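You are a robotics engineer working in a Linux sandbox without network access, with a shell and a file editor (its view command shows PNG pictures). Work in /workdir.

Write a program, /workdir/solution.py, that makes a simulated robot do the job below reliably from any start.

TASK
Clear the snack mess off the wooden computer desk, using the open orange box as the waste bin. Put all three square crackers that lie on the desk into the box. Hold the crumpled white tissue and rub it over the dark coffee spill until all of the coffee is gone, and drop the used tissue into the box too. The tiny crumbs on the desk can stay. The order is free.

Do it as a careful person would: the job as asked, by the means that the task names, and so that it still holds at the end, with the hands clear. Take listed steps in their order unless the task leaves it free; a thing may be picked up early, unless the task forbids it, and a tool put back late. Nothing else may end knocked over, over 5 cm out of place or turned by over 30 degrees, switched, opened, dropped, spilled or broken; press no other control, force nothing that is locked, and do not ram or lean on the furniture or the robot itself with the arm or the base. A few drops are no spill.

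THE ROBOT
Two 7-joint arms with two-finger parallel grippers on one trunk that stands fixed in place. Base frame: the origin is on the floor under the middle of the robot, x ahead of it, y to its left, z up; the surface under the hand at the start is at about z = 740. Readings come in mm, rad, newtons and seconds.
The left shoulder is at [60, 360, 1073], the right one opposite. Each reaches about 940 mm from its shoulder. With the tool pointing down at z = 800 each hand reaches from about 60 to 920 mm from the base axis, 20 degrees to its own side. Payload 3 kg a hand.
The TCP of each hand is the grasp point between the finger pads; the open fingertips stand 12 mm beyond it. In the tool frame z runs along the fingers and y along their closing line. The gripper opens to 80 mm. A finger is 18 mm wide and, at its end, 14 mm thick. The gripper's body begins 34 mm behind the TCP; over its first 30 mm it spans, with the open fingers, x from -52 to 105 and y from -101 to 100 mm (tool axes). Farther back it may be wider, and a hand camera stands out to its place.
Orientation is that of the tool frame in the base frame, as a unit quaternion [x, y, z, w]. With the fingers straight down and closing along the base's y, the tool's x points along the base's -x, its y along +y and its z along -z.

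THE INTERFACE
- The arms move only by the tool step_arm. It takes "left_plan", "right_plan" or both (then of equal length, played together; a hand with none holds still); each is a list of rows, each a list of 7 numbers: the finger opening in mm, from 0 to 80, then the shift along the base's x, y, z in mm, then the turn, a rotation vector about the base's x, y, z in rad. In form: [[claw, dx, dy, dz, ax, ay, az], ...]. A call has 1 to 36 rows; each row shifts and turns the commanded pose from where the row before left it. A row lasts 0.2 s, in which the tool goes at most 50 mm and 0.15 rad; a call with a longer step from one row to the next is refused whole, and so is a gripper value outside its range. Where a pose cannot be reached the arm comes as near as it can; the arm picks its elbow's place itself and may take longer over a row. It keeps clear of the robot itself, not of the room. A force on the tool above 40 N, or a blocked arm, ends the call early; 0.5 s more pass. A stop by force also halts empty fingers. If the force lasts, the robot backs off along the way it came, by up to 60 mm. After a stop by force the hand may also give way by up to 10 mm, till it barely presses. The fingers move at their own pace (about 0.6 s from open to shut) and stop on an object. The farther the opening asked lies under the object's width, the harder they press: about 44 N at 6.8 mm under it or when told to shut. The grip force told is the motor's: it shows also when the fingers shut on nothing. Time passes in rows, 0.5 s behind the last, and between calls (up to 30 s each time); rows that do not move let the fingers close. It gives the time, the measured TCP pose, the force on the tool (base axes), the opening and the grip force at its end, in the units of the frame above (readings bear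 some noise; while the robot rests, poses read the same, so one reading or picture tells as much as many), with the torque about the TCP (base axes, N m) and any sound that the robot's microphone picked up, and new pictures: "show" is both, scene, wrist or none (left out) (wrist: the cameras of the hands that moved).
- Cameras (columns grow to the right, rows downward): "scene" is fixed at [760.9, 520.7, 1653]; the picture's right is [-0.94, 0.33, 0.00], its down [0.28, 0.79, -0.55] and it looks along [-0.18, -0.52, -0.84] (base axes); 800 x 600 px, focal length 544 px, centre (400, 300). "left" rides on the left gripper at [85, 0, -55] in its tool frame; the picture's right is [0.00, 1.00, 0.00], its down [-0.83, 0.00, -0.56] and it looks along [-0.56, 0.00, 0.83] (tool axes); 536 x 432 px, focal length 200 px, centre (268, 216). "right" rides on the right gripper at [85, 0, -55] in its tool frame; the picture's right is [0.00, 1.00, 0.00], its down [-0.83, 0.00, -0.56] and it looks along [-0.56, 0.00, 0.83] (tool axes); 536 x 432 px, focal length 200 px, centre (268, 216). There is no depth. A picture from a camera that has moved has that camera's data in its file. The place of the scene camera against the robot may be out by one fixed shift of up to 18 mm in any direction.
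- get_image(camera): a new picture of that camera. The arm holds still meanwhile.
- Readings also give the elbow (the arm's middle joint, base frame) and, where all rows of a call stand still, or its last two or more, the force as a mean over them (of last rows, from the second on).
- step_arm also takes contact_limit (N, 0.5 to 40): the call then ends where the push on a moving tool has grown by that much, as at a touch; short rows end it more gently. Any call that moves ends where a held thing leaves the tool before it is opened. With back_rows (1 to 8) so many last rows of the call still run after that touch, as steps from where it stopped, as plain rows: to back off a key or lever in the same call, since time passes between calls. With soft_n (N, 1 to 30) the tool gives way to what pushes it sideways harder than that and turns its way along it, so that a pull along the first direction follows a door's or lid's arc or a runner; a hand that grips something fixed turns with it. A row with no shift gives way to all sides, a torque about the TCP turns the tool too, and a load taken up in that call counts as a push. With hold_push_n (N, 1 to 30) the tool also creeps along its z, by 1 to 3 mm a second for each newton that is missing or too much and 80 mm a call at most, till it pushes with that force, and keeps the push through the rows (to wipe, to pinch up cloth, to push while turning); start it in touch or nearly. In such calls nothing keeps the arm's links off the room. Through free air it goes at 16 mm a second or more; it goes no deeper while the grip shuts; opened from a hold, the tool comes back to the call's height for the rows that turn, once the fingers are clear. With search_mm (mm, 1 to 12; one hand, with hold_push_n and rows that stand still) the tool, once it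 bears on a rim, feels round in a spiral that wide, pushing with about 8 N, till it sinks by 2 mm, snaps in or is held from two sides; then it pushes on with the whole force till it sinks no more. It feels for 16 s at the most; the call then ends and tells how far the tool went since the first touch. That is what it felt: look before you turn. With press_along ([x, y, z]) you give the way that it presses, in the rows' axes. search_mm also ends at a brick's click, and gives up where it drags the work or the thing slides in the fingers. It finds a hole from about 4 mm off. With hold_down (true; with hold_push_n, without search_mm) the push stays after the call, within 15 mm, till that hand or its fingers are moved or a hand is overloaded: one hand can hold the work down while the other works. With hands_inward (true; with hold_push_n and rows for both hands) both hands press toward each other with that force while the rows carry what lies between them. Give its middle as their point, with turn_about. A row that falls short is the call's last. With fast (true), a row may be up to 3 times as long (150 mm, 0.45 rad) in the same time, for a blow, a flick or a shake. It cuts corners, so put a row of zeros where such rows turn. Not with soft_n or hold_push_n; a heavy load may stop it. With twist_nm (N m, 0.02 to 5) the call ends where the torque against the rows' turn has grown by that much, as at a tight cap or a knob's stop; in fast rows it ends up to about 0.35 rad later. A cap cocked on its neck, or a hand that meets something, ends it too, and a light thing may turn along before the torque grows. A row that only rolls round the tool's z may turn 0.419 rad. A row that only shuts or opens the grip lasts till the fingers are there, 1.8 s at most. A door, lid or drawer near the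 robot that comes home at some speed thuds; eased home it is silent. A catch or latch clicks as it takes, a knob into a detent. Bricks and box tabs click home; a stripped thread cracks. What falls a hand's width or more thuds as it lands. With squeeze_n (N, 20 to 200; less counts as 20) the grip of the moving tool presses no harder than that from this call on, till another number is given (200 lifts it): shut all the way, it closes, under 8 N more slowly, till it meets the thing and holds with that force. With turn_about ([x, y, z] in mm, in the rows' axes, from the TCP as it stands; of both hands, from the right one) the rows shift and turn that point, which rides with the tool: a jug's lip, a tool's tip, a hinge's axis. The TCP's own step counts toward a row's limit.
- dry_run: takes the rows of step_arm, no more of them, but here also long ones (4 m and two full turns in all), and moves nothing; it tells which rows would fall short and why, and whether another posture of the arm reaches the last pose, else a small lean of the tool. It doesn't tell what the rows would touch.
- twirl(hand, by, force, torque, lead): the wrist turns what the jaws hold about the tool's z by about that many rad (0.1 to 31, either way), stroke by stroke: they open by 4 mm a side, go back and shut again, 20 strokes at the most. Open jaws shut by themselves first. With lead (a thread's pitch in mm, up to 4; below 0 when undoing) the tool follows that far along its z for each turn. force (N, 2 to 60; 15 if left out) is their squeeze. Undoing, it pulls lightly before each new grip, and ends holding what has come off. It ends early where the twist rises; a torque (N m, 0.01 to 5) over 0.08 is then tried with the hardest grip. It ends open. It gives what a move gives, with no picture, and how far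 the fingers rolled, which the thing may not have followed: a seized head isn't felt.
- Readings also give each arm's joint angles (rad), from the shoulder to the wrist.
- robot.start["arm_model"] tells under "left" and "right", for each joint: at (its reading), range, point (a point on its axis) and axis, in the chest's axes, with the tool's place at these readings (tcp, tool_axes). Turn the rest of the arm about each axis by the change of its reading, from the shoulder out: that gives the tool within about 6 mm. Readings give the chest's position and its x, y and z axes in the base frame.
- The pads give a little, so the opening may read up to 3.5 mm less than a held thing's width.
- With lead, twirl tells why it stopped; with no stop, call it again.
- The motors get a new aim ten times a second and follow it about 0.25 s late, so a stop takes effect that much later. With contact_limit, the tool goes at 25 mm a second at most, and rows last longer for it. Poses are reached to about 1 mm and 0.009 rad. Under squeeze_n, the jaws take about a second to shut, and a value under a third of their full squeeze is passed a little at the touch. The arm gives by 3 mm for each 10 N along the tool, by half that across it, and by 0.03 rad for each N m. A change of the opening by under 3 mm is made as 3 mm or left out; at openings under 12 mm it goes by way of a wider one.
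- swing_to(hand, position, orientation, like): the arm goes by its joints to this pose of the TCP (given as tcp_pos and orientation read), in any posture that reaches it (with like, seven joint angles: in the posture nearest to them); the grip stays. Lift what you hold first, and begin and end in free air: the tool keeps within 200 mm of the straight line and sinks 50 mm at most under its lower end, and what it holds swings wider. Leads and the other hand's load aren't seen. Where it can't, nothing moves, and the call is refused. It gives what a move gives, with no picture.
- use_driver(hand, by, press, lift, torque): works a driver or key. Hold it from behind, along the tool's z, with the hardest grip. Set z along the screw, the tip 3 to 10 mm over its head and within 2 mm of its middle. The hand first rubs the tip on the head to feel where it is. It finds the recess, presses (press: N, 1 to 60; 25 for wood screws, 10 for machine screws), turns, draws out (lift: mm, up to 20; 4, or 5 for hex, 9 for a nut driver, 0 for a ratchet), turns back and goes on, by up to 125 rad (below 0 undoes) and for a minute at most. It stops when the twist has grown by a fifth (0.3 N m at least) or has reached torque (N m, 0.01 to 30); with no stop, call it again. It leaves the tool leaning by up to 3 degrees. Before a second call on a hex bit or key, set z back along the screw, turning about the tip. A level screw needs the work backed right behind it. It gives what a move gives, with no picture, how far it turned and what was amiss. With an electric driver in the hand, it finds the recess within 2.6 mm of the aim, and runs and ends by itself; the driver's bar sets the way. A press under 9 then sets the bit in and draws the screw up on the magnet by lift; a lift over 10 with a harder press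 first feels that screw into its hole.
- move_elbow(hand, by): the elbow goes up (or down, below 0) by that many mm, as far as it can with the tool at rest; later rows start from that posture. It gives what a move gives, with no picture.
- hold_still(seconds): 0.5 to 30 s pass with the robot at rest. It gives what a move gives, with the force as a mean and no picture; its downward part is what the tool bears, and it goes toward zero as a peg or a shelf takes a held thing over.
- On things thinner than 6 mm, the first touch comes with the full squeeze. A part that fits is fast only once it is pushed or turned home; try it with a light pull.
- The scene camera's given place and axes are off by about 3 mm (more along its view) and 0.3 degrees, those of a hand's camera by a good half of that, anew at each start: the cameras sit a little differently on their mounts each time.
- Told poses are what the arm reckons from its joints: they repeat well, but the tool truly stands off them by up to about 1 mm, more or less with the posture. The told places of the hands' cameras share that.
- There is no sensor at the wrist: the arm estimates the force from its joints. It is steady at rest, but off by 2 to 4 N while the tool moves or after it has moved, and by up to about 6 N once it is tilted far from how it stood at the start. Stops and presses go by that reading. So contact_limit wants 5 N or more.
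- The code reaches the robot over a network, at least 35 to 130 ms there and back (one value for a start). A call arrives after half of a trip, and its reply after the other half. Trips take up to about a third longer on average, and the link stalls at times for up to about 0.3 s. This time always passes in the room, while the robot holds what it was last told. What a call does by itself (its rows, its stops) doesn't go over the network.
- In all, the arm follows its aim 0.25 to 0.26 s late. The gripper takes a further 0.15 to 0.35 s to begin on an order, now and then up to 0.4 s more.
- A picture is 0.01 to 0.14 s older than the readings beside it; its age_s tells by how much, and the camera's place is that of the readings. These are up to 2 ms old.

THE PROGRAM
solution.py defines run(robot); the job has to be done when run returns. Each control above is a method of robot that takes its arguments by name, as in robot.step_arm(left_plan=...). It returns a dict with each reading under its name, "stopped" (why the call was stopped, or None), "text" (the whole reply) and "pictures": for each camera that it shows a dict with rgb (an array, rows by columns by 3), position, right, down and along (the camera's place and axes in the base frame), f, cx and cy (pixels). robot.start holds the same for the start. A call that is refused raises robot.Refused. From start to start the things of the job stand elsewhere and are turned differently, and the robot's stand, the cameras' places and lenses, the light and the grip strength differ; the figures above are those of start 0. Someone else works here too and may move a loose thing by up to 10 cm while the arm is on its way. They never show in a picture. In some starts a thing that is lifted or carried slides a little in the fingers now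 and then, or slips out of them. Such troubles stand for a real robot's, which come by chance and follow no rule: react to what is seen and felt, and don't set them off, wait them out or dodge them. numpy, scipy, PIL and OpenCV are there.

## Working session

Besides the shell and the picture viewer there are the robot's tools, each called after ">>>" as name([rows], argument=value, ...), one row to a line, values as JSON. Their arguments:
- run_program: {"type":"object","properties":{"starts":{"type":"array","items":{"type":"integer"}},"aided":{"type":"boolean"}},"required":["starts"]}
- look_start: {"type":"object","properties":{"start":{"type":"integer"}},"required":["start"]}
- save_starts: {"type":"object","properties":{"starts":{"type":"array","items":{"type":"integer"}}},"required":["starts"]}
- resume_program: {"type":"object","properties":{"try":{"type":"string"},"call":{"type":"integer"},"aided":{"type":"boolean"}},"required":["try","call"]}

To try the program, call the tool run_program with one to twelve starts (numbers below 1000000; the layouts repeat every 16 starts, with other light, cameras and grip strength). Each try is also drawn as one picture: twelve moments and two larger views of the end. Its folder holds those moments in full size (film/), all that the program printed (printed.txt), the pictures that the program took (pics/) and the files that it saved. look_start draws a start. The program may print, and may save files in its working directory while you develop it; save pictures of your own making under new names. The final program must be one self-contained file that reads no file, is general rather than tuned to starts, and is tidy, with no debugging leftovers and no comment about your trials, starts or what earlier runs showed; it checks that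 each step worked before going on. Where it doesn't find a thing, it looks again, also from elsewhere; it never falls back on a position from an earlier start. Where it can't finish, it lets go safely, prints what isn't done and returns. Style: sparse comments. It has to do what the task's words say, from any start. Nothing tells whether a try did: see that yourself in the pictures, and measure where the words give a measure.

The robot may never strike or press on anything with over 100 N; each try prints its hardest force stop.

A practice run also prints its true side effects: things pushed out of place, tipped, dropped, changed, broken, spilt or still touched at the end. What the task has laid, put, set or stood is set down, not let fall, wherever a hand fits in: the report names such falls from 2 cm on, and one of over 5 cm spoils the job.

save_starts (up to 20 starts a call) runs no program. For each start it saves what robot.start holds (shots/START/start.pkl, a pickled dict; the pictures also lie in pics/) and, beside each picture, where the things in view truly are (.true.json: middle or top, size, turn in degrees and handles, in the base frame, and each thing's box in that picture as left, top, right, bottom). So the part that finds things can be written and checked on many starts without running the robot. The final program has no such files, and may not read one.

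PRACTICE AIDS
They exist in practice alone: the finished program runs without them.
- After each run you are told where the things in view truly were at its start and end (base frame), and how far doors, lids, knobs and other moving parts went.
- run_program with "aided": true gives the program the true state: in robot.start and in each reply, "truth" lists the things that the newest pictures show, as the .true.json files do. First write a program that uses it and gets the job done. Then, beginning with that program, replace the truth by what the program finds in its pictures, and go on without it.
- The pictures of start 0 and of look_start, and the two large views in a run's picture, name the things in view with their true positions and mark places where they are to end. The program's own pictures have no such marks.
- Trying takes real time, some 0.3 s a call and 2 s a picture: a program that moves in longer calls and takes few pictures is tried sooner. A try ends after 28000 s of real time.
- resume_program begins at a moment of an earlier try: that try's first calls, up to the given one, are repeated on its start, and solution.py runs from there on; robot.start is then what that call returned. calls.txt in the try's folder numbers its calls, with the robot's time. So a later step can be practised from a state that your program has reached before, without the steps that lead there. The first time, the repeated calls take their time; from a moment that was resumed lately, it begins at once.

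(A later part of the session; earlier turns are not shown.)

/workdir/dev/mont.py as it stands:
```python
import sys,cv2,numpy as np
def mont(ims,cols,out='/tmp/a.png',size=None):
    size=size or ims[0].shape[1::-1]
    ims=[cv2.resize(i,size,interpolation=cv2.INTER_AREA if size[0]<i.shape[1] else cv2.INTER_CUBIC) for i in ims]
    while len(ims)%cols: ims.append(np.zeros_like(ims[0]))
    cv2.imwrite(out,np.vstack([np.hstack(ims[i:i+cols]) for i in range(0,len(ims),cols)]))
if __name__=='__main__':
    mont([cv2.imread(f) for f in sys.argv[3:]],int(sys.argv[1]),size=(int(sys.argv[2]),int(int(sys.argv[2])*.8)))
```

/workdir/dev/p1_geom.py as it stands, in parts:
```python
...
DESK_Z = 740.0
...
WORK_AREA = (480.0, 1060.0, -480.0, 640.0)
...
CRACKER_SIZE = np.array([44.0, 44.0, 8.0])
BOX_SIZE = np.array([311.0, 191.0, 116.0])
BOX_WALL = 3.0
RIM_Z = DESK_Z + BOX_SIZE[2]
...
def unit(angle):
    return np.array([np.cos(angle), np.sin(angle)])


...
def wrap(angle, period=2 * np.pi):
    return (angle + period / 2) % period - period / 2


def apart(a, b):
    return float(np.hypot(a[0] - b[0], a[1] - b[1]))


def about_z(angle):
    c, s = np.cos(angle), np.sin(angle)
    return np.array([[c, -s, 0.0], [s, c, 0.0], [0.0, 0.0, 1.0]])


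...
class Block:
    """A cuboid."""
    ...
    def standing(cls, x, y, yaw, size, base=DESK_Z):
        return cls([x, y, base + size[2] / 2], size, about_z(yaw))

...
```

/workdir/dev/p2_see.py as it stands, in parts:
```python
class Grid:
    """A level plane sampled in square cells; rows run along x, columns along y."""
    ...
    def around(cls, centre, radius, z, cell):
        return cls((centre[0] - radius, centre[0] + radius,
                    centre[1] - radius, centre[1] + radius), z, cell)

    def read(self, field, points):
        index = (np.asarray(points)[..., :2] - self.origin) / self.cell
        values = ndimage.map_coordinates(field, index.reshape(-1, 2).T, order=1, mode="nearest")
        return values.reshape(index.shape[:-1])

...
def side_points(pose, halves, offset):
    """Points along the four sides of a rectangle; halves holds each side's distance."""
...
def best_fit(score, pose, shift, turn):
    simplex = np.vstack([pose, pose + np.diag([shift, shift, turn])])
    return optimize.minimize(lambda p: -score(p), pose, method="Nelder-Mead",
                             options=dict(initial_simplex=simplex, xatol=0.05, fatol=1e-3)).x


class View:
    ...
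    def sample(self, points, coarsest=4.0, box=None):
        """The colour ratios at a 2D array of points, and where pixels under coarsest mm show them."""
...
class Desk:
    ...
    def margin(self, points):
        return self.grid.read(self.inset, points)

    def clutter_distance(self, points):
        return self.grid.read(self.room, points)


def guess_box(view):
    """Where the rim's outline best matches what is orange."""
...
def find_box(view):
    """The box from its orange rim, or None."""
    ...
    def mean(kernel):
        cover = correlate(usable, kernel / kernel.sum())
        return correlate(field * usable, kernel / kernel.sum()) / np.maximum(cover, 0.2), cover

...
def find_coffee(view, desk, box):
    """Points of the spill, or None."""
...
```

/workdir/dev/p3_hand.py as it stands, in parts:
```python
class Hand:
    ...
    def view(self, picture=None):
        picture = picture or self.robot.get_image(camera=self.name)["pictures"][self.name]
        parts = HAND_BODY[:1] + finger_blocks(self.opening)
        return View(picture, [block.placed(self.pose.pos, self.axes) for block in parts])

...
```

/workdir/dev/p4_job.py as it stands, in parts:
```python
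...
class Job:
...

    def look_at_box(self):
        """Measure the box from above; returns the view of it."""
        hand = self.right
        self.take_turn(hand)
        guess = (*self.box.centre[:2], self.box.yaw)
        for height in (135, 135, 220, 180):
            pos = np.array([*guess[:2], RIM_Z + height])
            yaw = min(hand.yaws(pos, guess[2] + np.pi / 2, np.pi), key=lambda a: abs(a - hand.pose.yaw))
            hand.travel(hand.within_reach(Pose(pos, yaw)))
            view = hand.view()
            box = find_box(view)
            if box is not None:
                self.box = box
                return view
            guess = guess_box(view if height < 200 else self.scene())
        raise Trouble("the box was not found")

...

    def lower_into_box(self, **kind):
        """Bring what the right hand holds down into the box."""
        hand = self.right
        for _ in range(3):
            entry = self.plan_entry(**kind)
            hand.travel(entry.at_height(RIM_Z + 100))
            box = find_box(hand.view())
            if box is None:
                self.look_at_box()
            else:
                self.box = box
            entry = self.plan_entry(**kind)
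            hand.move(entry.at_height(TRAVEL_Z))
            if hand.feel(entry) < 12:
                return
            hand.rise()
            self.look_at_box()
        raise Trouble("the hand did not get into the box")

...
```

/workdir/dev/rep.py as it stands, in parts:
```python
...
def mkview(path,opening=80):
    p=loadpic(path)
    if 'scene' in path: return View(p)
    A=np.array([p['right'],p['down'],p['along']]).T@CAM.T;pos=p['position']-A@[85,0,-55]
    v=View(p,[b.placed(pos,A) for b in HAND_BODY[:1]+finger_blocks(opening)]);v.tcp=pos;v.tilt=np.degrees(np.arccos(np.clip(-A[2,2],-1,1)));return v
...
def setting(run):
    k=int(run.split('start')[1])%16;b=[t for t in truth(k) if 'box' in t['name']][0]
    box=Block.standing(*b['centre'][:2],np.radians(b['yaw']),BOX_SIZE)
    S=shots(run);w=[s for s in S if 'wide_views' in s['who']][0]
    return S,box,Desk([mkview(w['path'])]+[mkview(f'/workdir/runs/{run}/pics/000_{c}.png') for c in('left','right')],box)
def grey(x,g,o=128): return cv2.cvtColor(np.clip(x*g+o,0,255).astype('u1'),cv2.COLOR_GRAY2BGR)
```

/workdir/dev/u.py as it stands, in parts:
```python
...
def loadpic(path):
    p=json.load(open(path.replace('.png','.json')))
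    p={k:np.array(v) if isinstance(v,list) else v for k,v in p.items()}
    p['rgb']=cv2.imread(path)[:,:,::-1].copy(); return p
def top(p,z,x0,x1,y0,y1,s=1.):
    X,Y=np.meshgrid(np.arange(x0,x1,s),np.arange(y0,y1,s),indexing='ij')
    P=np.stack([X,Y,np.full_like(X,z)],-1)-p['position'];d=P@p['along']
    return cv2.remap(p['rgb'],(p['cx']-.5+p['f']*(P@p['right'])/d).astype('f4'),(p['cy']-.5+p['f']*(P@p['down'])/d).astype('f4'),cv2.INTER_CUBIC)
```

View /tmp/a.png

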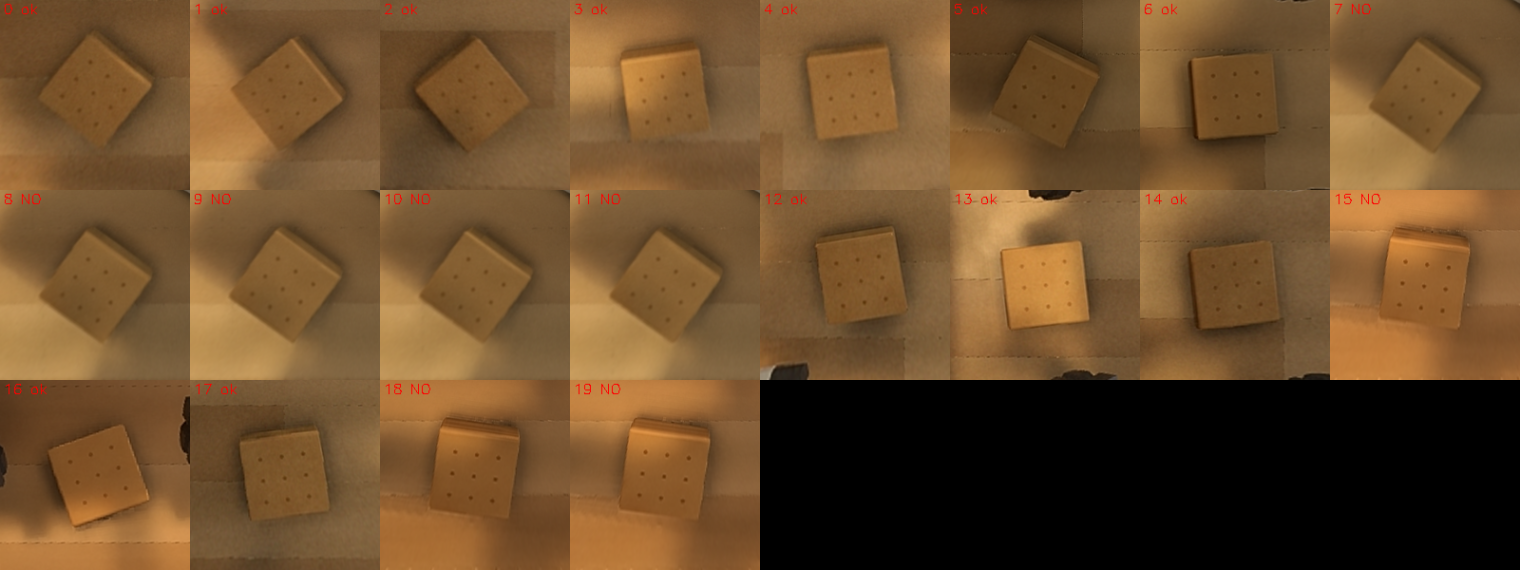

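```bash
cd /workdir; cat > /tmp/t.py <<'EOF'
exec(open('/workdir/dev/rep.py').read())
import time
def holes(view, near, radius=60, pitch=11.0):
    grid = Grid.around(near, radius, DESK_Z + CRACKER_SIZE[2], 0.75)
    _, _, light, seen = view.sample(grid.points, 1.8)
    light = cv2.GaussianBlur(light, (0, 0), 0.8)
    def shifted(field, by):
        return cv2.warpAffine(field, np.float32([[1, 0, -by[1] / grid.cell], [0, 1, -by[0] / grid.cell]]), field.shape[::-1], borderMode=cv2.BORDER_REPLICATE)
    dots = np.min([shifted(light, 2.8 * unit(a)) + shifted(light, -2.8 * unit(a)) for a in np.arange(4) * np.pi / 4], axis=0) / 2 - light
    dots = np.clip(dots, -0.02, 0.12) * seen
    layout = pitch * np.array(list(itertools.product((-1, 0, 1), repeat=2)))
    def hole_places(p): return p[:2] + layout @ about_z(p[2])[:2, :2].T
    wide = cv2.dilate(dots, np.ones((3, 3)))
    best=(-1,None)
    for yaw in np.radians(np.arange(0, 90, 6)):
        match = np.sort([shifted(wide, by) for by in hole_places(np.array([0, 0, yaw]))], axis=0)[:4].mean(axis=0)
        cell = np.unravel_index(match.argmax(), match.shape)
        if match[cell]>best[0]: best=(match[cell],np.array([*grid.points[cell][:2],yaw]))
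    pose = best_fit(lambda p: grid.read(dots, hole_places(p)).mean(), best[1], 0.7, 0.04)
    return best[0],np.sort(grid.read(dots, hole_places(pose))),pose
for run in ('007_start0','007_start7','007_start10','007_start15'):
    S,box,desk=setting(run);last=None
    for s in S:
        if 'pick_cracker' not in s['who']: continue
        v=mkview(s['path'],s['op'])
        T=[t for t in s['truth'] if t[0]=='crac' and t[1][2]<746 and t[1][0]<2000]
        if not T: continue
        t=min(T,key=lambda t:apart(t[1],v.tcp))
        key=(tuple(t[1]),v.tcp[2]>830)
        if key in globals().setdefault('done',set()): continue
        done.add(key)
        t0=time.time();sc,d,p=holes(v,t[1]);dt=time.time()-t0
        neg=max(holes(v,np.array(t[1][:2])+o,40)[1][:4].mean() for o in ((70,0),(-70,0),(0,70),(0,-70)))
        print(run[4:],s['n'],s['cam'][0],round(v.tcp[2]),round(v.tilt),'%.3f %.3f neg %.3f'%(sc,d[:4].mean(),neg),(p[:2]-t[1][:2]).round(1),round(np.degrees(wrap(p[2]-np.radians(t[2]),np.pi/2))),[round(float(holes(v,t[1],30,q)[1].mean()),3) for q in (10.5,11,11.5,12)],round(dt,2))
EOF
python3 /tmp/t.py
```

```text
start0 9 r 896 5 0.048 0.040 neg 0.003 [-1.2 -1.2] -1 [0.033, 0.053, 0.06, 0.053] 0.05
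start0 11 r 807 5 0.096 0.068 neg 0.003 [-1.2 -1. ] -1 [0.044, 0.082, 0.103, 0.097] 0.04
start0 25 l 896 10 0.068 0.059 neg 0.001 [ 1.4 -1.5] 0 [0.045, 0.066, 0.073, 0.06] 0.04
start0 27 l 803 10 0.081 0.071 neg 0.003 [ 0.7 -0.7] 0 [0.056, 0.087, 0.097, 0.077] 0.05
start0 40 r 897 0 0.048 0.039 neg 0.003 [ 0.8 -0.7] 0 [0.033, 0.048, 0.055, 0.048] 0.04
start0 42 r 804 0 0.083 0.053 neg 0.002 [ 1.1 -0.7] -1 [0.041, 0.075, 0.095, 0.089] 0.05
start0 56 l 896 15 0.079 0.067 neg 0.005 [ 2.7 -0.4] 0 [0.05, 0.075, 0.083, 0.068] 0.05
start0 58 l 804 15 0.103 0.090 neg 0.002 [1.2 0. ] 0 [0.069, 0.099, 0.105, 0.079] 0.04
start0 71 r 896 1 0.053 0.041 neg 0.004 [ 0.  -1.1] 1 [0.029, 0.052, 0.062, 0.058] 0.04
start0 73 r 805 0 0.100 0.071 neg 0.001 [ 0.2 -1.5] 0 [0.046, 0.083, 0.107, 0.099] 0.05
start7 9 r 897 10 0.103 0.094 neg 0.100 [ 1.1 -1.1] -1 [0.057, 0.099, 0.11, 0.095] 0.04
start7 11 r 805 10 0.120 0.101 neg 0.120 [ 0.8 -0.8] -2 [0.061, 0.108, 0.119, 0.1] 0.05
start7 24 r 896 15 0.089 0.073 neg 0.001 [-0.2  1.3] 1 [0.052, 0.081, 0.093, 0.08] 0.05
start7 26 r 805 15 0.120 0.100 neg 0.001 [0.3 0.5] 0 [0.065, 0.108, 0.119, 0.108] 0.04
start7 40 l 895 10 0.063 0.052 neg 0.000 [ 2.4 -1.4] 0 [0.041, 0.062, 0.069, 0.059] 0.05
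start7 42 l 805 10 0.095 0.073 neg 0.003 [ 2.3 -1.2] 0 [0.053, 0.088, 0.102, 0.088] 0.05
start10 12 r 896 1 0.086 0.071 neg 0.003 [1.5 0.2] 0 [0.053, 0.081, 0.093, 0.076] 0.05
start10 14 r 805 0 0.118 0.106 neg 0.005 [-2.2  3. ] 1 [0.075, 0.111, 0.116, 0.091] 0.04
start10 25 r 896 10 0.088 0.071 neg 0.005 [-0.7  1.8] -1 [0.051, 0.084, 0.093, 0.075] 0.05
start10 31 r 805 40 0.099 0.087 neg 0.004 [-0.1  0.2] 0 [0.06, 0.094, 0.1, 0.074] 0.05
start10 42 r 897 15 0.078 0.066 neg 0.001 [-0.2  0.6] 0 [0.052, 0.074, 0.078, 0.061] 0.04
start10 44 r 805 15 0.120 0.103 neg 0.002 [-0.   0.8] -1 [0.071, 0.111, 0.117, 0.092] 0.05
start10 62 l 896 20 0.119 0.099 neg 0.002 [ 0.2 -0.9] -1 [0.068, 0.106, 0.119, 0.107] 0.04
start10 64 l 804 20 0.120 0.105 neg 0.004 [ 0.4 -0.7] 0 [0.075, 0.113, 0.12, 0.108] 0.05
start10 69 l 894 40 0.097 0.083 neg -0.001 [0.1 1.5] 1 [0.056, 0.091, 0.1, 0.084] 0.04
start10 72 l 805 40 0.120 0.104 neg 0.002 [-0.2  1.4] 1 [0.067, 0.111, 0.119, 0.101] 0.05
start10 85 r 895 0 0.083 0.074 neg 0.004 [1.8 0.3] 0 [0.058, 0.084, 0.092, 0.074] 0.04
start10 87 r 806 1 0.118 0.109 neg 0.003 [ 1.5 -0.4] 0 [0.077, 0.114, 0.117, 0.095] 0.05
start15 8 l 893 25 0.090 0.078 neg 0.004 [-3.2  2.6] 0 [0.062, 0.089, 0.093, 0.071] 0.04
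```

```bash
cd /workdir; cat > /tmp/t.py <<'EOF'
exec(open('/workdir/dev/rep.py').read())
ims=[]
for run in ('007_start0','007_start7','007_start10','007_start15'):
    S,box,desk=setting(run);last=None
    for s in S:
        if 'look_at_box' not in s['who'] and 'lower_into' not in s['who']: continue
        if s['cam']!='right':continue
        v=mkview(s['path'],s['op'])
        b=[t for t in s['truth'] if t[0]=='shoe'][0]
        g=guess_box(v);f=find_box(v)
        print(run[4:],s['n'],v.tcp.round(),s['op'],(g[:2]-b[1][:2]),round(np.degrees(wrap(g[2]-np.radians(b[2]),np.pi))),None if f is None else (f.centre[:2]-b[1][:2]).round(1))
        if f is None and len(ims)<8 or s['n']==2 and run=='007_start0':
            grid=Grid.around(b[1],200,RIM_Z,1);r,y,l,seen=v.sample(grid.points,5.)
            ims+=[grey(r*seen,300,80),top(loadpic(s['path']),RIM_Z,b[1][0]-200,b[1][0]+200,b[1][1]-200,b[1][1]+200)[:,:,::-1].copy()]
            cv2.putText(ims[-1],f"{run[4:]} {s['n']}",(3,14),0,.5,(0,0,255),1)
mont(ims,4,size=(380,380))
EOF
python3 /tmp/t.py
```

```text
start0 3 [ 744. -209.  991.] 80.0 [0. 0.] 1 [-1.2  2.2]
start0 18 [ 710. -238.  955.] 43.3 [0. 0.] 1 [-1.7  0.5]
start0 49 [ 704. -185.  956.] 43.3 [0. 0.] 1 [ 1.9 -0.4]
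start0 80 [ 780. -180.  955.] 43.3 [ 0. -6.] 1 [ 1.2 -0.9]
start0 86 [ 745. -211.  992.] 55.5 [0. 0.] 1 [1.9 0.3]
start7 3 [ 739. -198.  991.] 80.0 [ 2. -2.] -2 [ 1.  -0.9]
start7 18 [ 775. -173.  957.] 43.4 [ 2. -2.] 1 [ 0.7 -0.2]
start7 33 [ 703. -165.  955.] 43.4 [ 2. -2.] 1 [ 0.9 -0.6]
start7 147 [ 737. -196.  991.] 66.4 [2. 4.] -2 [ 1.2 -0.1]
start7 212 [ 740. -170.  956.] 2.2 [2. 4.] -2 [1.1 0.2]
start7 218 [ 737. -197.  990.] 80.0 [ 2. -2.] -2 [ 0.7 -0.8]
start10 2 [ 755. -198.  991.] 80.0 [ 7. -4.] 0 None
start10 4 [ 763. -204.  991.] 80.0 [ 7. -4.] 0 None
start10 6 [ 761. -204. 1076.] 80.0 [ 7. -4.] 0 [ 1.3 -0.9]
start10 51 [ 720. -173.  957.] 43.5 [1. 2.] 0 None
start10 53 [ 756. -202.  990.] 43.5 [1. 2.] 0 None
start10 55 [ 756. -197.  991.] 43.5 [1. 2.] 0 [0.  0.8]
start10 94 [ 790. -171.  956.] 43.5 [ 55. -64.] -90 None
start10 96 [ 755. -199.  991.] 43.5 [1. 2.] 0 None
start10 97 [ 755. -199.  991.] 43.5 [1. 2.] 0 [0.1 0.7]
start10 181 [ 755. -199.  990.] 65.5 [ 7. -4.] 0 None
start10 183 [ 761. -204.  992.] 65.5 [ 7. -4.] 0 None
start10 185 [ 762. -203. 1075.] 65.5 [ 7. -4.] 0 None
start10 188 [ 756. -204. 1036.] 65.5 [ 7. -4.] 0 [ 1.3 -1. ]
start10 257 [ 756. -174.  956.] 2.3 [7. 2.] 0 None
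start10 259 [ 756. -202.  990.] 2.3 [1. 2.] 0 None
start10 261 [ 756. -198.  992.] 2.3 [1. 2.] 0 None
start10 263 [ 756. -197. 1076.] 2.3 [1. 2.] 0 None
start10 266 [ 756. -205. 1035.] 2.3 [1. 2.] 0 None
start15 3 [ 804. -222.  991.] 80.1 [3. 1.] 1 [0.2 0.2]
```

View /tmp/a.png

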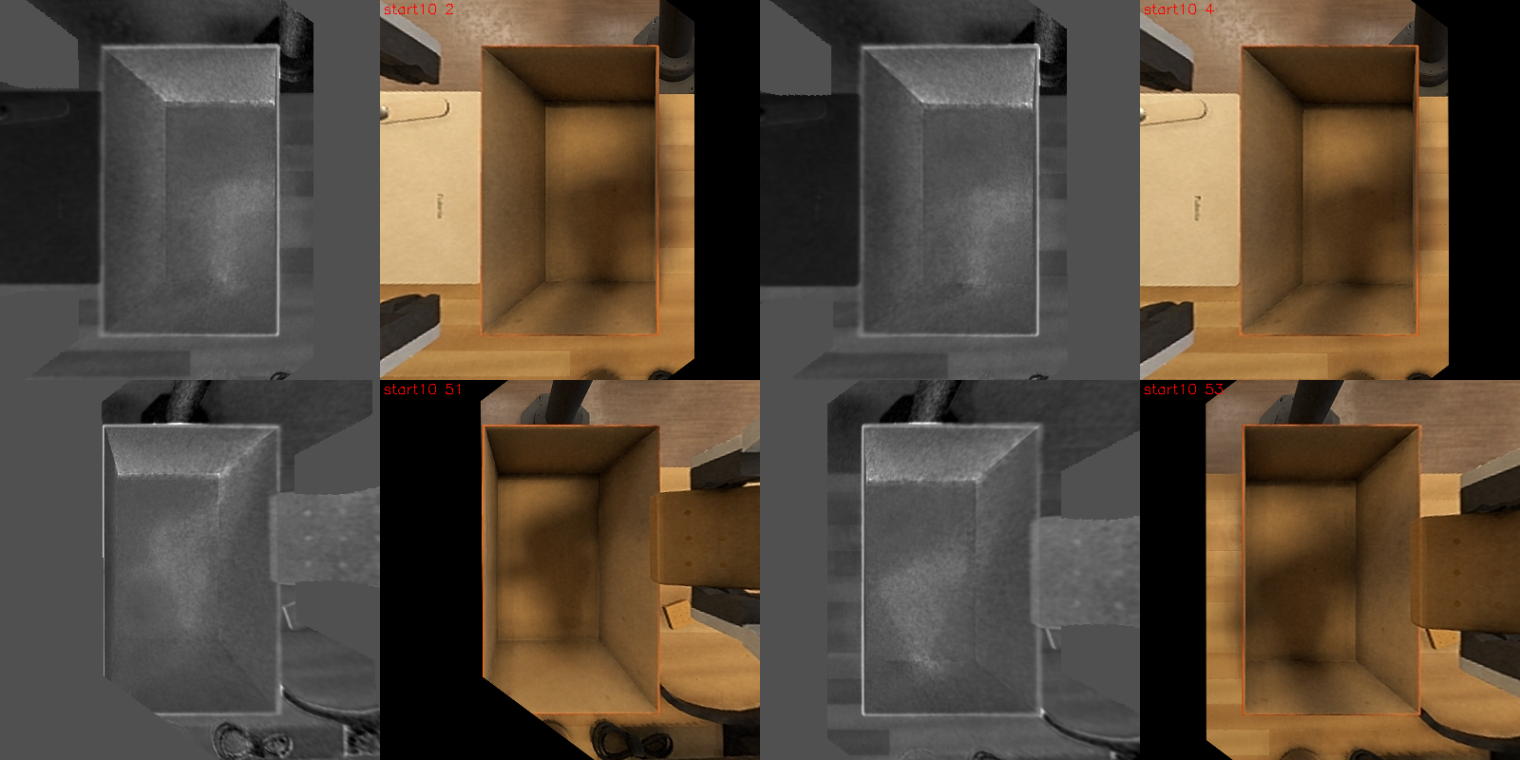

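```bash
cd /workdir; cat > /tmp/new.py <<'EOF'
def find_box(view, last):
    """The box from its orange rim, or None; last is where it stood before."""
    fits = [fit_rim(view, pose) for pose in (guess_box(view), (*last.centre[:2], last.yaw))]
    share, pose = max(fits, key=lambda fit: fit[0].sum())
    if (share > 0.25).sum() < 3 or share.mean() < 0.5:
        return None
    return Block.standing(*pose, BOX_SIZE)


def fit_rim(view, guess):
    """The rim's best pose near a guess, and the share of each side that shows there."""
    grid = Grid.around(guess, 210, RIM_Z, 1.5)
    red, _, light, seen = view.sample(grid.points, 5.0)
    field = np.where(seen, np.minimum(red, 0.6) + 0.25 * light, np.nan)
    halves = np.tile(BOX_SIZE[:2] - BOX_WALL, 2) / 2

    def showing(pose, shifts=np.zeros(2)):
        rim, inside = (grid.read(field, side_points(pose, halves, offset) + shifts) for offset in (0.0, -5.5))
        return np.nan_to_num(np.tanh((rim - inside) / 0.1))

    shifts = np.array(list(itertools.product(np.arange(-14, 15, 2.0), repeat=2)))
    best, pose = -np.inf, None
    for yaw in guess[2] + np.radians(np.arange(-4, 4.1, 1)):
        scores = showing(np.array([*guess[:2], yaw]), shifts[:, None, None]).mean(axis=(1, 2))
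        if scores.max() > best:
            best, pose = scores.max(), np.array([*(guess[:2] + shifts[scores.argmax()]), yaw])
    pose = best_fit(lambda p: showing(p).mean(), pose, 1.0, 0.008)
    return showing(pose).mean(axis=1), pose
EOF
cat > /tmp/t.py <<'EOF'
exec(open('/workdir/dev/rep.py').read());exec(open('/tmp/new.py').read())
import time
ims=[]
for run in ('007_start0','007_start7','007_start10','007_start15'):
    S,box,desk=setting(run);last=None
    for s in S:
        if 'look_at_box' not in s['who'] and 'lower_into' not in s['who']: continue
        if s['cam']!='right':continue
        v=mkview(s['path'],s['op'])
        b=[t for t in s['truth'] if t[0]=='shoe'][0]
        t0=time.time();sh,p=fit_rim(v,(*b[1][:2],np.radians(b[2])));dt=time.time()-t0
        neg=max(fit_rim(v,(b[1][0]+dx,b[1][1]+dy,np.radians(b[2]+dyaw)))[0].mean() for dx,dy,dyaw in((30,0,0),(-30,0,0),(0,30,0),(0,-30,0),(60,0,0),(-60,0,0),(0,60,0),(0,-60,0),(55,-64,90),(0,0,15),(40,40,0)))
        print(run[4:],s['n'],round(v.tcp[2]),s['op'],sh,'%.2f neg %.2f'%(sh.mean(),neg),(p[:2]-b[1][:2]).round(1),np.degrees(wrap(p[2]-np.radians(b[2]),np.pi)).round(1),round(dt,2))
        if s['op']<5: ims.append(cv2.imread(s['path']))
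mont(ims,3,size=(400,320))
EOF
python3 /tmp/t.py
```

```text
start0 3 991 80.0 [0.89 1.   0.98 0.74] 0.90 neg 0.52 [-1.7  1.5] 0.1 0.04
start0 18 955 43.3 [0.58 0.78 0.99 0.41] 0.69 neg 0.69 [-2. -1.] 0.4 0.04
start0 49 956 43.3 [0.57 0.72 0.99 0.  ] 0.57 neg 0.39 [ 1.7 -1. ] 0.4 0.04
start0 80 955 43.3 [0.93 0.73 0.66 0.  ] 0.58 neg 0.57 [ 1.3 -1.3] -0.3 0.04
start0 86 992 55.5 [0.88 0.88 0.98 1.  ] 0.93 neg 0.93 [2.1 1.3] 0.3 0.04
start7 3 991 80.0 [0.9  0.85 0.94 0.99] 0.92 neg 0.52 [ 0.6 -0.8] -0.3 0.04
start7 18 957 43.4 [0.92 0.29 0.64 0.73] 0.64 neg 0.38 [0.9 2. ] -0.3 0.04
start7 33 955 43.4 [0.57 0.69 0.97 0.  ] 0.56 neg 0.39 [ 0.1 -1. ] 0.1 0.04
start7 147 991 66.4 [0.91 0.85 0.96 1.  ] 0.93 neg 0.51 [0.7 0.2] -0.4 0.04
start7 212 956 2.2 [0.91 0.3  0.93 1.  ] 0.79 neg 0.41 [0.8 1.5] -0.3 0.05
start7 218 990 80.0 [0.93 0.81 0.97 1.  ] 0.93 neg 0.54 [ 0.1 -0.5] -0.3 0.04
start10 2 991 80.0 [0.77 0.98 0.9  0.78] 0.86 neg 0.49 [ 0.6 -0.5] -0.0 0.04
start10 4 991 80.0 [0.78 0.98 0.92 0.78] 0.86 neg 0.50 [ 0.6 -0.7] -0.1 0.04
start10 6 1076 80.0 [0.83 0.99 0.93 0.9 ] 0.91 neg 0.56 [ 0.  -0.6] -0.0 0.04
start10 51 957 43.5 [0.12 0.58 0.86 0.  ] 0.39 neg 0.33 [-0.  -1.3] 0.2 0.04
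start10 53 990 43.5 [0.82 0.42 0.9  0.98] 0.78 neg 0.59 [-0.   0.3] -0.0 0.04
start10 55 991 43.5 [0.8  0.76 0.92 0.97] 0.86 neg 0.47 [-0.1  0.5] 0.0 0.05
start10 94 956 43.5 [0.83 0.75 0.59 0.  ] 0.54 neg 0.35 [ 0.4 -1.3] -0.8 0.04
start10 96 991 43.5 [0.85 0.73 0.92 0.99] 0.87 neg 0.47 [0.1 0.3] -0.0 0.05
start10 97 991 43.5 [0.82 0.73 0.9  0.99] 0.86 neg 0.48 [0.  0.4] -0.0 0.05
start10 181 990 65.5 [0.77 0.98 0.91 0.74] 0.85 neg 0.47 [ 0.7 -0.5] -0.0 0.05
start10 183 992 65.5 [0.79 0.98 0.91 0.78] 0.86 neg 0.47 [ 0.6 -0.8] -0.1 0.04
start10 185 1075 65.5 [0.75 0.99 0.88 0.9 ] 0.88 neg 0.54 [ 0.2 -0.6] -0.0 0.04
start10 188 1036 65.5 [0.83 0.99 0.91 0.86] 0.90 neg 0.51 [ 0.1 -0.7] -0.0 0.05
start10 257 956 2.3 [0.64 0.18 0.77 1.  ] 0.65 neg 0.41 [0.1 1.9] -0.1 0.05
start10 259 990 2.3 [0.81 0.09 0.87 0.99] 0.69 neg 0.48 [0.2 0.7] 0.1 0.05
start10 261 992 2.3 [0.82 0.11 0.9  1.  ] 0.71 neg 0.42 [0.  1.5] 0.0 0.04
start10 263 1076 2.3 [ 0.83 -0.03  0.92  1.  ] 0.68 neg 0.43 [-0.2  1.8] -0.3 0.04
start10 266 1035 2.3 [0.81 0.04 0.91 0.99] 0.69 neg 0.43 [-0.1  1.3] -0.1 0.05
start15 3 991 80.1 [0.96 1.   0.93 0.78] 0.92 neg 0.48 [1.1 0.2] 0.1 0.04
```

View /tmp/a.png

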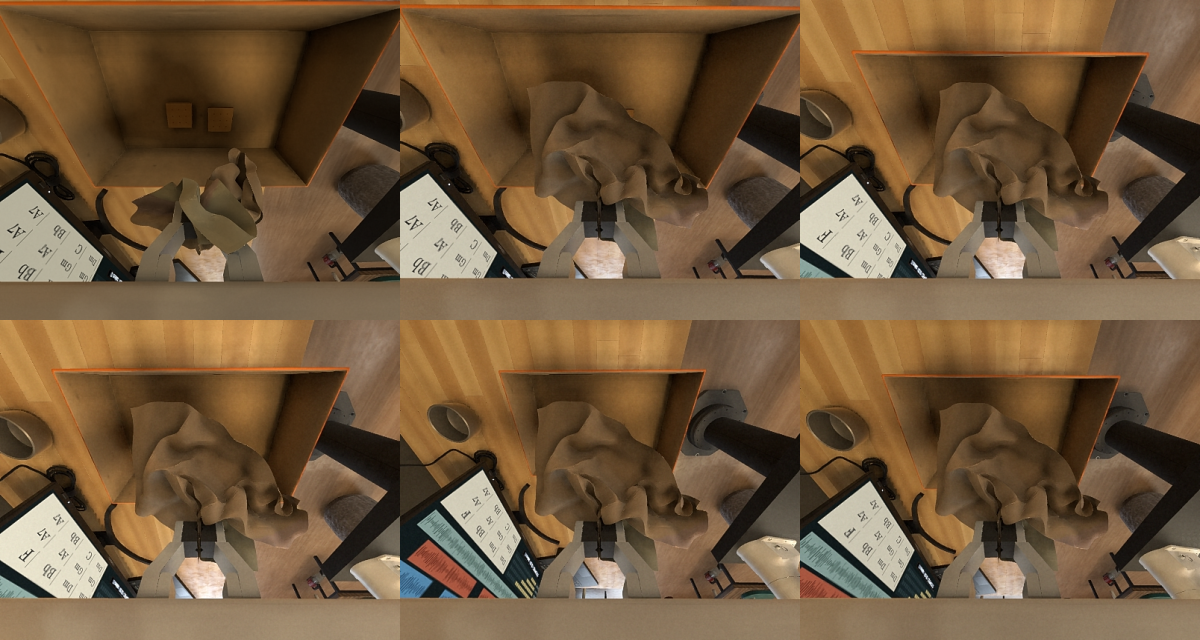

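```bash
cd /workdir; cat > /tmp/t.py <<'EOF'
exec(open('/workdir/dev/rep.py').read())
ims=[]
for run in ('007_start0','007_start7','007_start10'):
    S,box,desk=setting(run)
    i=[k for k,s in enumerate(S) if s['who'].startswith('view<wipe')][0]
    for s in S[i:i+2]:
        v=mkview(s['path'],s['op'])
        t=[t for t in s['truth'] if t[0]=='crum'][0];print(run,s['n'],s['cam'],s['who'],v.tcp,t)
        x,y=t[1][:2]
        grid=Grid.around((x,y),150,DESK_Z+6,1);r,ye,l,seen=v.sample(grid.points,5.)
        g=cv2.GaussianBlur(l,(0,0),1.2);hp=g-cv2.GaussianBlur(l,(0,0),4)
        ims+=[top(loadpic(s['path']),746,x-150,x+150,y-150,y+150)[:,:,::-1].copy(),grey(ye*seen,500),grey(r*seen,500),grey(hp*seen,1200)]
mont(ims,8,size=(190,190))
EOF
python3 /tmp/t.py
```

```text
007_start0 140 left view<wipe [681.41  80.36 924.23] ('crum', [683.0, 78.0, 753.0], None)
007_start7 200 left view<wipe [684.58  81.35 924.77] ('crum', [680.0, 72.0, 750.0], None)
007_start7 203 right view<pinch_tissue<wipe [655.31  85.14 926.  ] ('crum', [680.0, 72.0, 750.0], None)
007_start10 243 left view<wipe [673.68 125.72 925.45] ('crum', [670.0, 120.0, 751.0], None)
007_start10 246 right view<pinch_tissue<wipe [618.66 128.71 925.48] ('crum', [670.0, 120.0, 751.0], None)
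```

View /tmp/a.png

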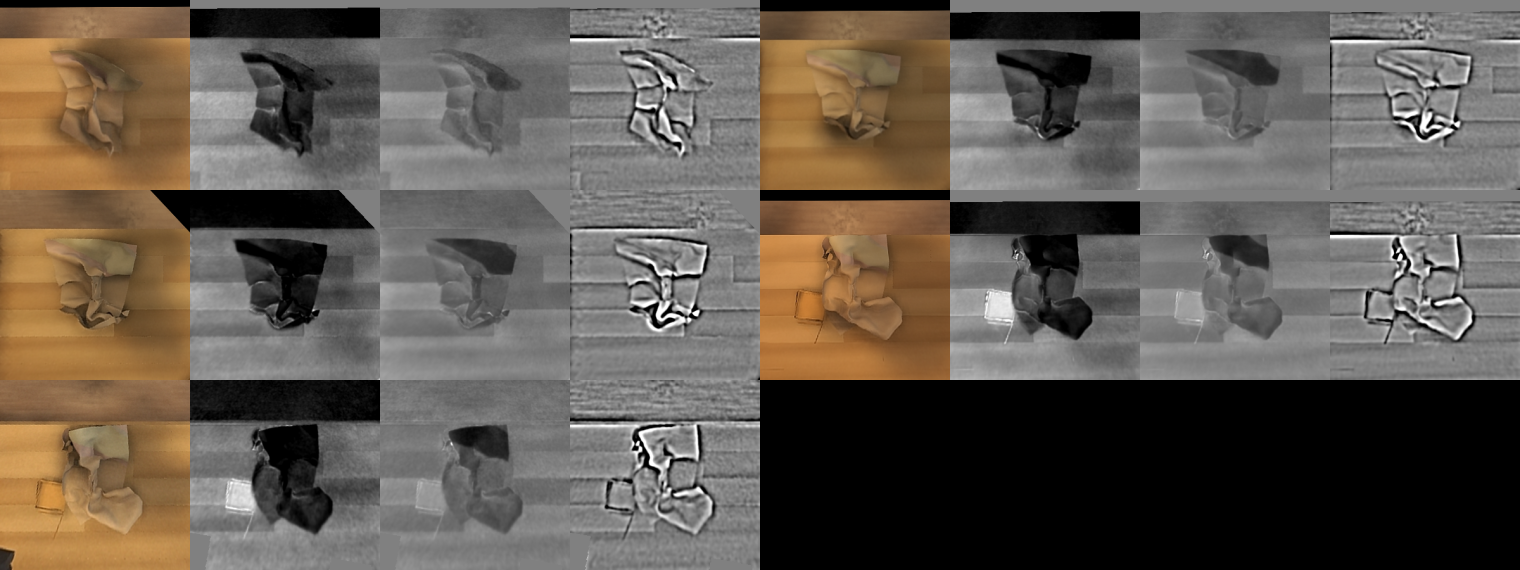

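```bash
cd /workdir; cat > /tmp/new2.py <<'EOF'
def creases(grid, light):
    """Local strength of edges in their weakest direction: wood grain runs only one way."""
    fine = light - cv2.GaussianBlur(light, (0, 0), 6 / grid.cell)
    gx, gy = np.gradient(cv2.GaussianBlur(fine, (0, 0), 1.5 / grid.cell), grid.cell)
    xx, yy, xy = (cv2.GaussianBlur(product, (0, 0), 9 / grid.cell) for product in (gx * gx, gy * gy, gx * gy))
    return np.sqrt(np.maximum((xx + yy) / 2 - np.hypot((xx - yy) / 2, xy), 0))
EOF
cat > /tmp/t.py <<'EOF'
exec(open('/workdir/dev/rep.py').read());exec(open('/tmp/new2.py').read())
ims=[]
def one(v,desk,box):
    grid = Grid(WORK_AREA, DESK_Z + 6, 2)
    red, yellow, light, seen = v.sample(grid.points, 5.0, box)
    ok=seen&(desk.margin(grid.points) > 6)&(desk.clutter_distance(grid.points) > 0)
    c=creases(grid,light)
    m=ok&(light>-1.1)&((red+yellow<-.2)|((yellow<-.06)&(c>.004)))
    im=grey(c*ok,12000,0);im2=grey(yellow*ok,500);im2[m,2]=255
    ims.extend([im[30:260,170:],im2[30:260,170:]])
for run in ('007_start0','007_start7','007_start10'):
    S,box,desk=setting(run)
    i=[k for k,s in enumerate(S) if s['who'].startswith('view<wipe')][0]
    for s in S[i:i+2]+[[s for s in S if 'wide' in s['who']][0]]:
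        one(mkview(s['path'],s['op']),desk,box)
mont(ims,4,size=(390,230))
EOF
python3 /tmp/t.py
```

```text
(no output)
```

View /tmp/a.png

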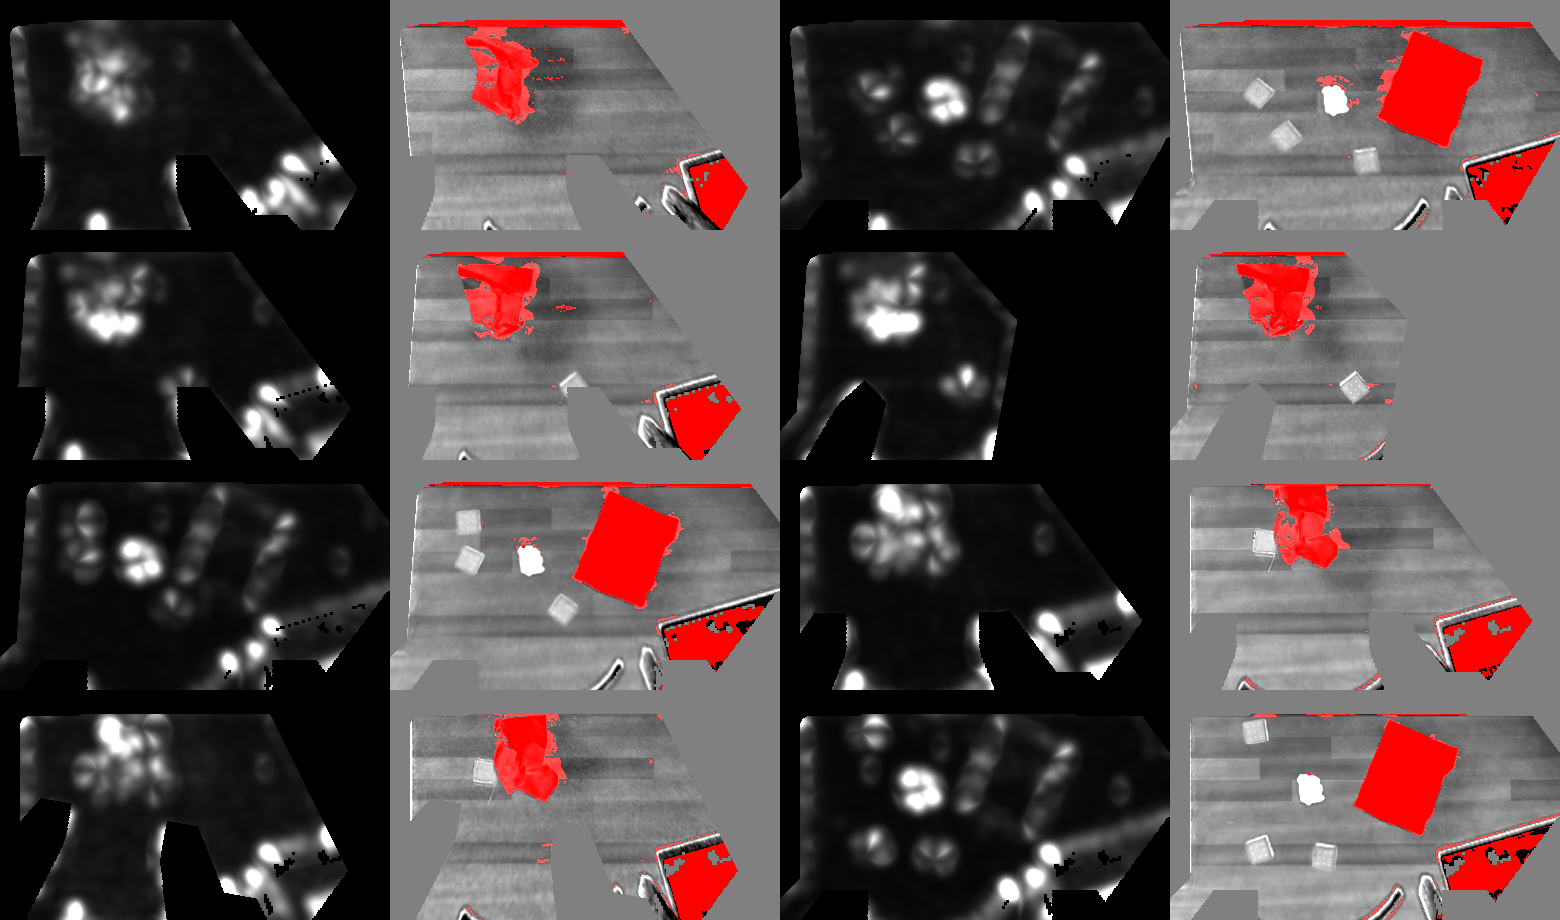

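```bash
cd /workdir; cat > /tmp/t.py <<'EOF'
exec(open('/workdir/dev/rep.py').read())
ims=[]
for run in ('007_start0','007_start7','007_start10'):
    S,box,desk=setting(run)
    L=[s for s in S if s['who'].startswith('view<look_at_spill')]
    v0=mkview(L[0]['path'],L[0]['op']);c=find_coffee(v0,desk,box).mean(0);print(run,c,v0.tcp,v0.tilt,len(L))
    grid=Grid.around(c,110,DESK_Z,1)
    for s in (L+L[-1:])[:5]:
        v=mkview(s['path'],s['op']);r,ye,l,seen=v.sample(grid.points,5.)
        ims.append(grey(ye*seen,500,100))
    for s in (L+L[-1:])[1:4]:
        ims.append(top(loadpic(s['path']),740,c[0]-110,c[0]+110,c[1]-110,c[1]+110)[:,:,::-1].copy())
mont(ims,8,size=(195,195))
EOF
python3 /tmp/t.py
```

```text
007_start0 [738.27 188.46] [707.34 161.49 895.55] 11.150611302574848 4
007_start7 [739.96 138.44] [730.82 131.3  896.58] 11.320239555862829 5
007_start10 [737.2  140.96] [727.77 129.98 896.85] 11.267244207740978 4
```

View /tmp/a.png

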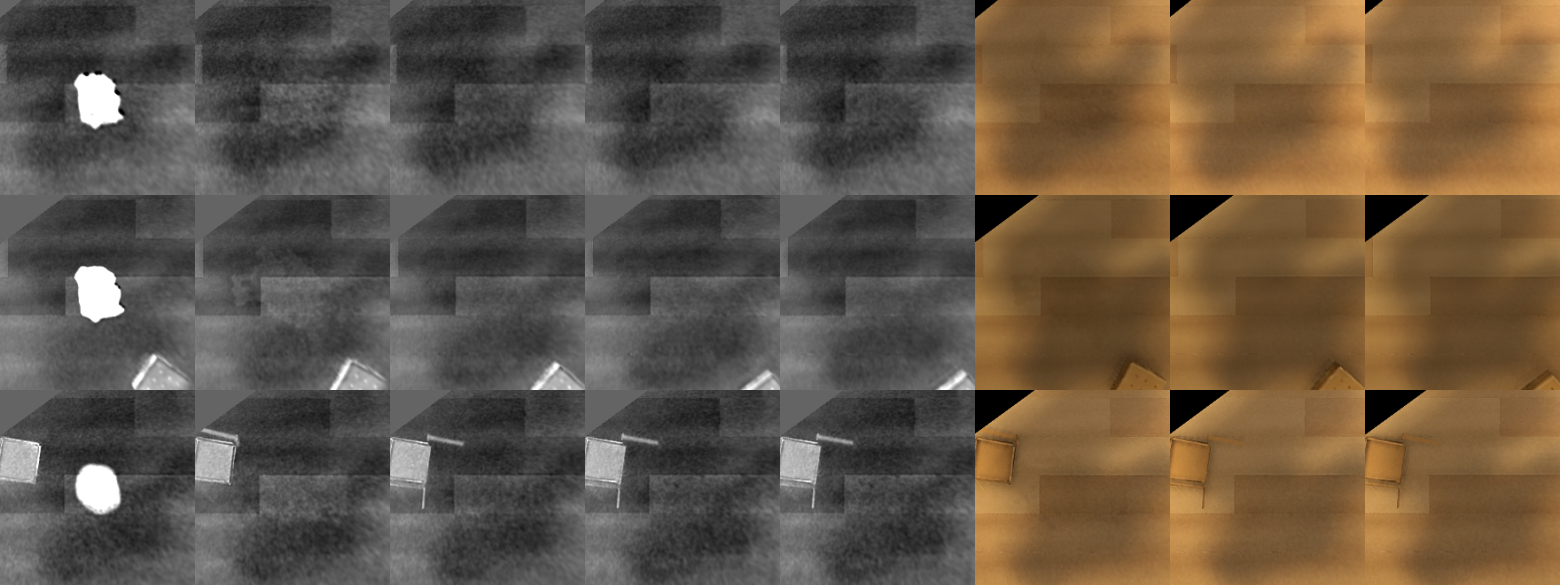

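```bash
cd /workdir; cat > /tmp/t.py <<'EOF'
exec(open('/workdir/dev/rep.py').read())
ims=[]
for run in ('007_start0','007_start7','007_start10'):
    S,box,desk=setting(run)
    L=[s for s in S if s['who'].startswith('view<look_at_spill')]
    v0=mkview(L[0]['path'],L[0]['op']);c=find_coffee(v0,desk,box).mean(0)
    grid=Grid.around(c,130,DESK_Z,1.5)
    F=[]
    for s in (L+L[-1:])[:5]:
        v=mkview(s['path'],s['op']);r,ye,l,seen=v.sample(grid.points,5.)
        F.append((ye-l,ye,seen))
    for a,b in ((0,1),(0,2),(0,3),(0,4),(2,1),(3,2),(4,3)):
        ok=F[a][2]&F[b][2]
        d=(F[b][0]-F[a][0]);d-=np.median(d[ok])
        d=cv2.GaussianBlur(d*ok,(0,0),1.5)
        ims.append(grey(d,1500));cv2.putText(ims[-1],f'{b}-{a}',(3,14),0,.5,(0,0,255),1)
mont(ims,7,size=(220,220))
EOF
python3 /tmp/t.py
```

```text
(no output)
```

View /tmp/a.png

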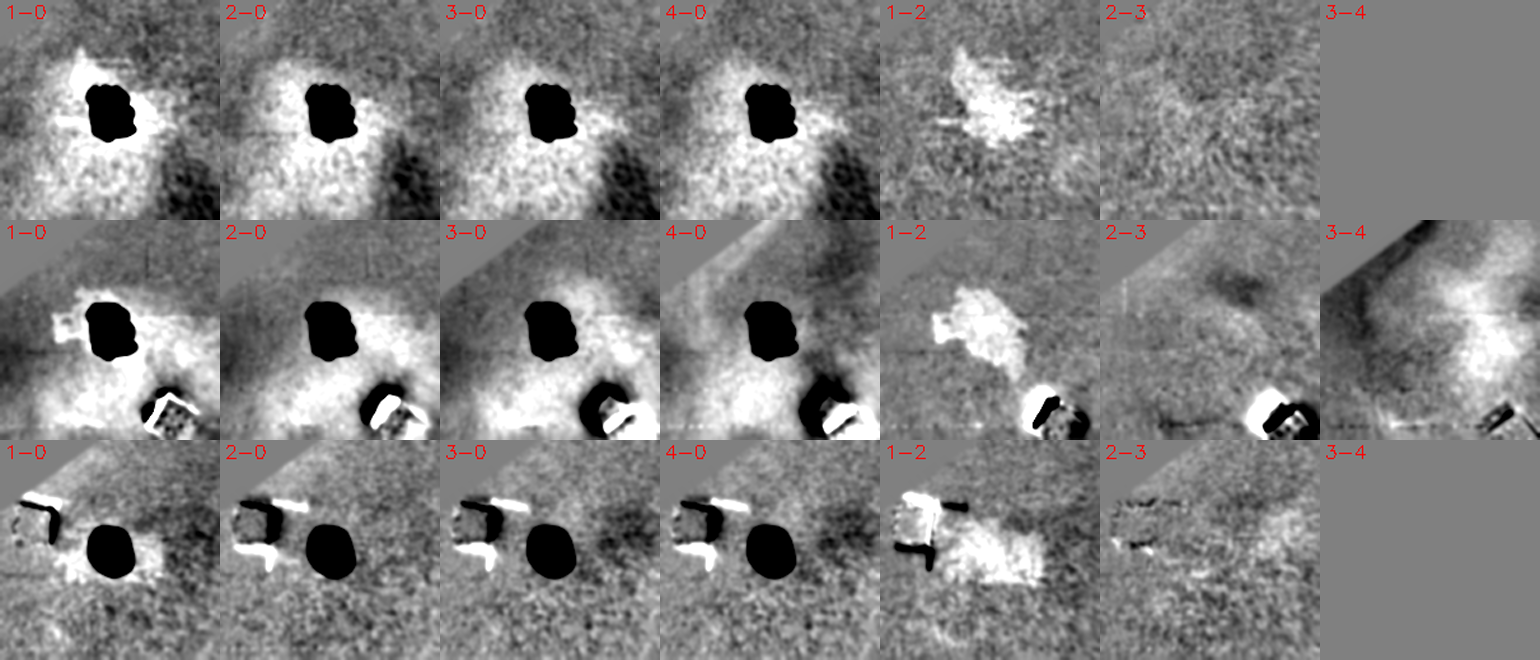

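```bash
cd /workdir; sed -i 's/d=(F\[b\]\[0\]-F\[a\]\[0\])/d=(F[b][1]-F[a][1]).clip(-.06,.2)/; s/(0,0),1.5)$/(0,0),2.5)/; s/ims.append(grey(d,1500))/ims.append(grey(d,4000));ims[-1][d>.02,2]=0/' /tmp/t.py; python3 /tmp/t.py
```

```text
(no output)
```

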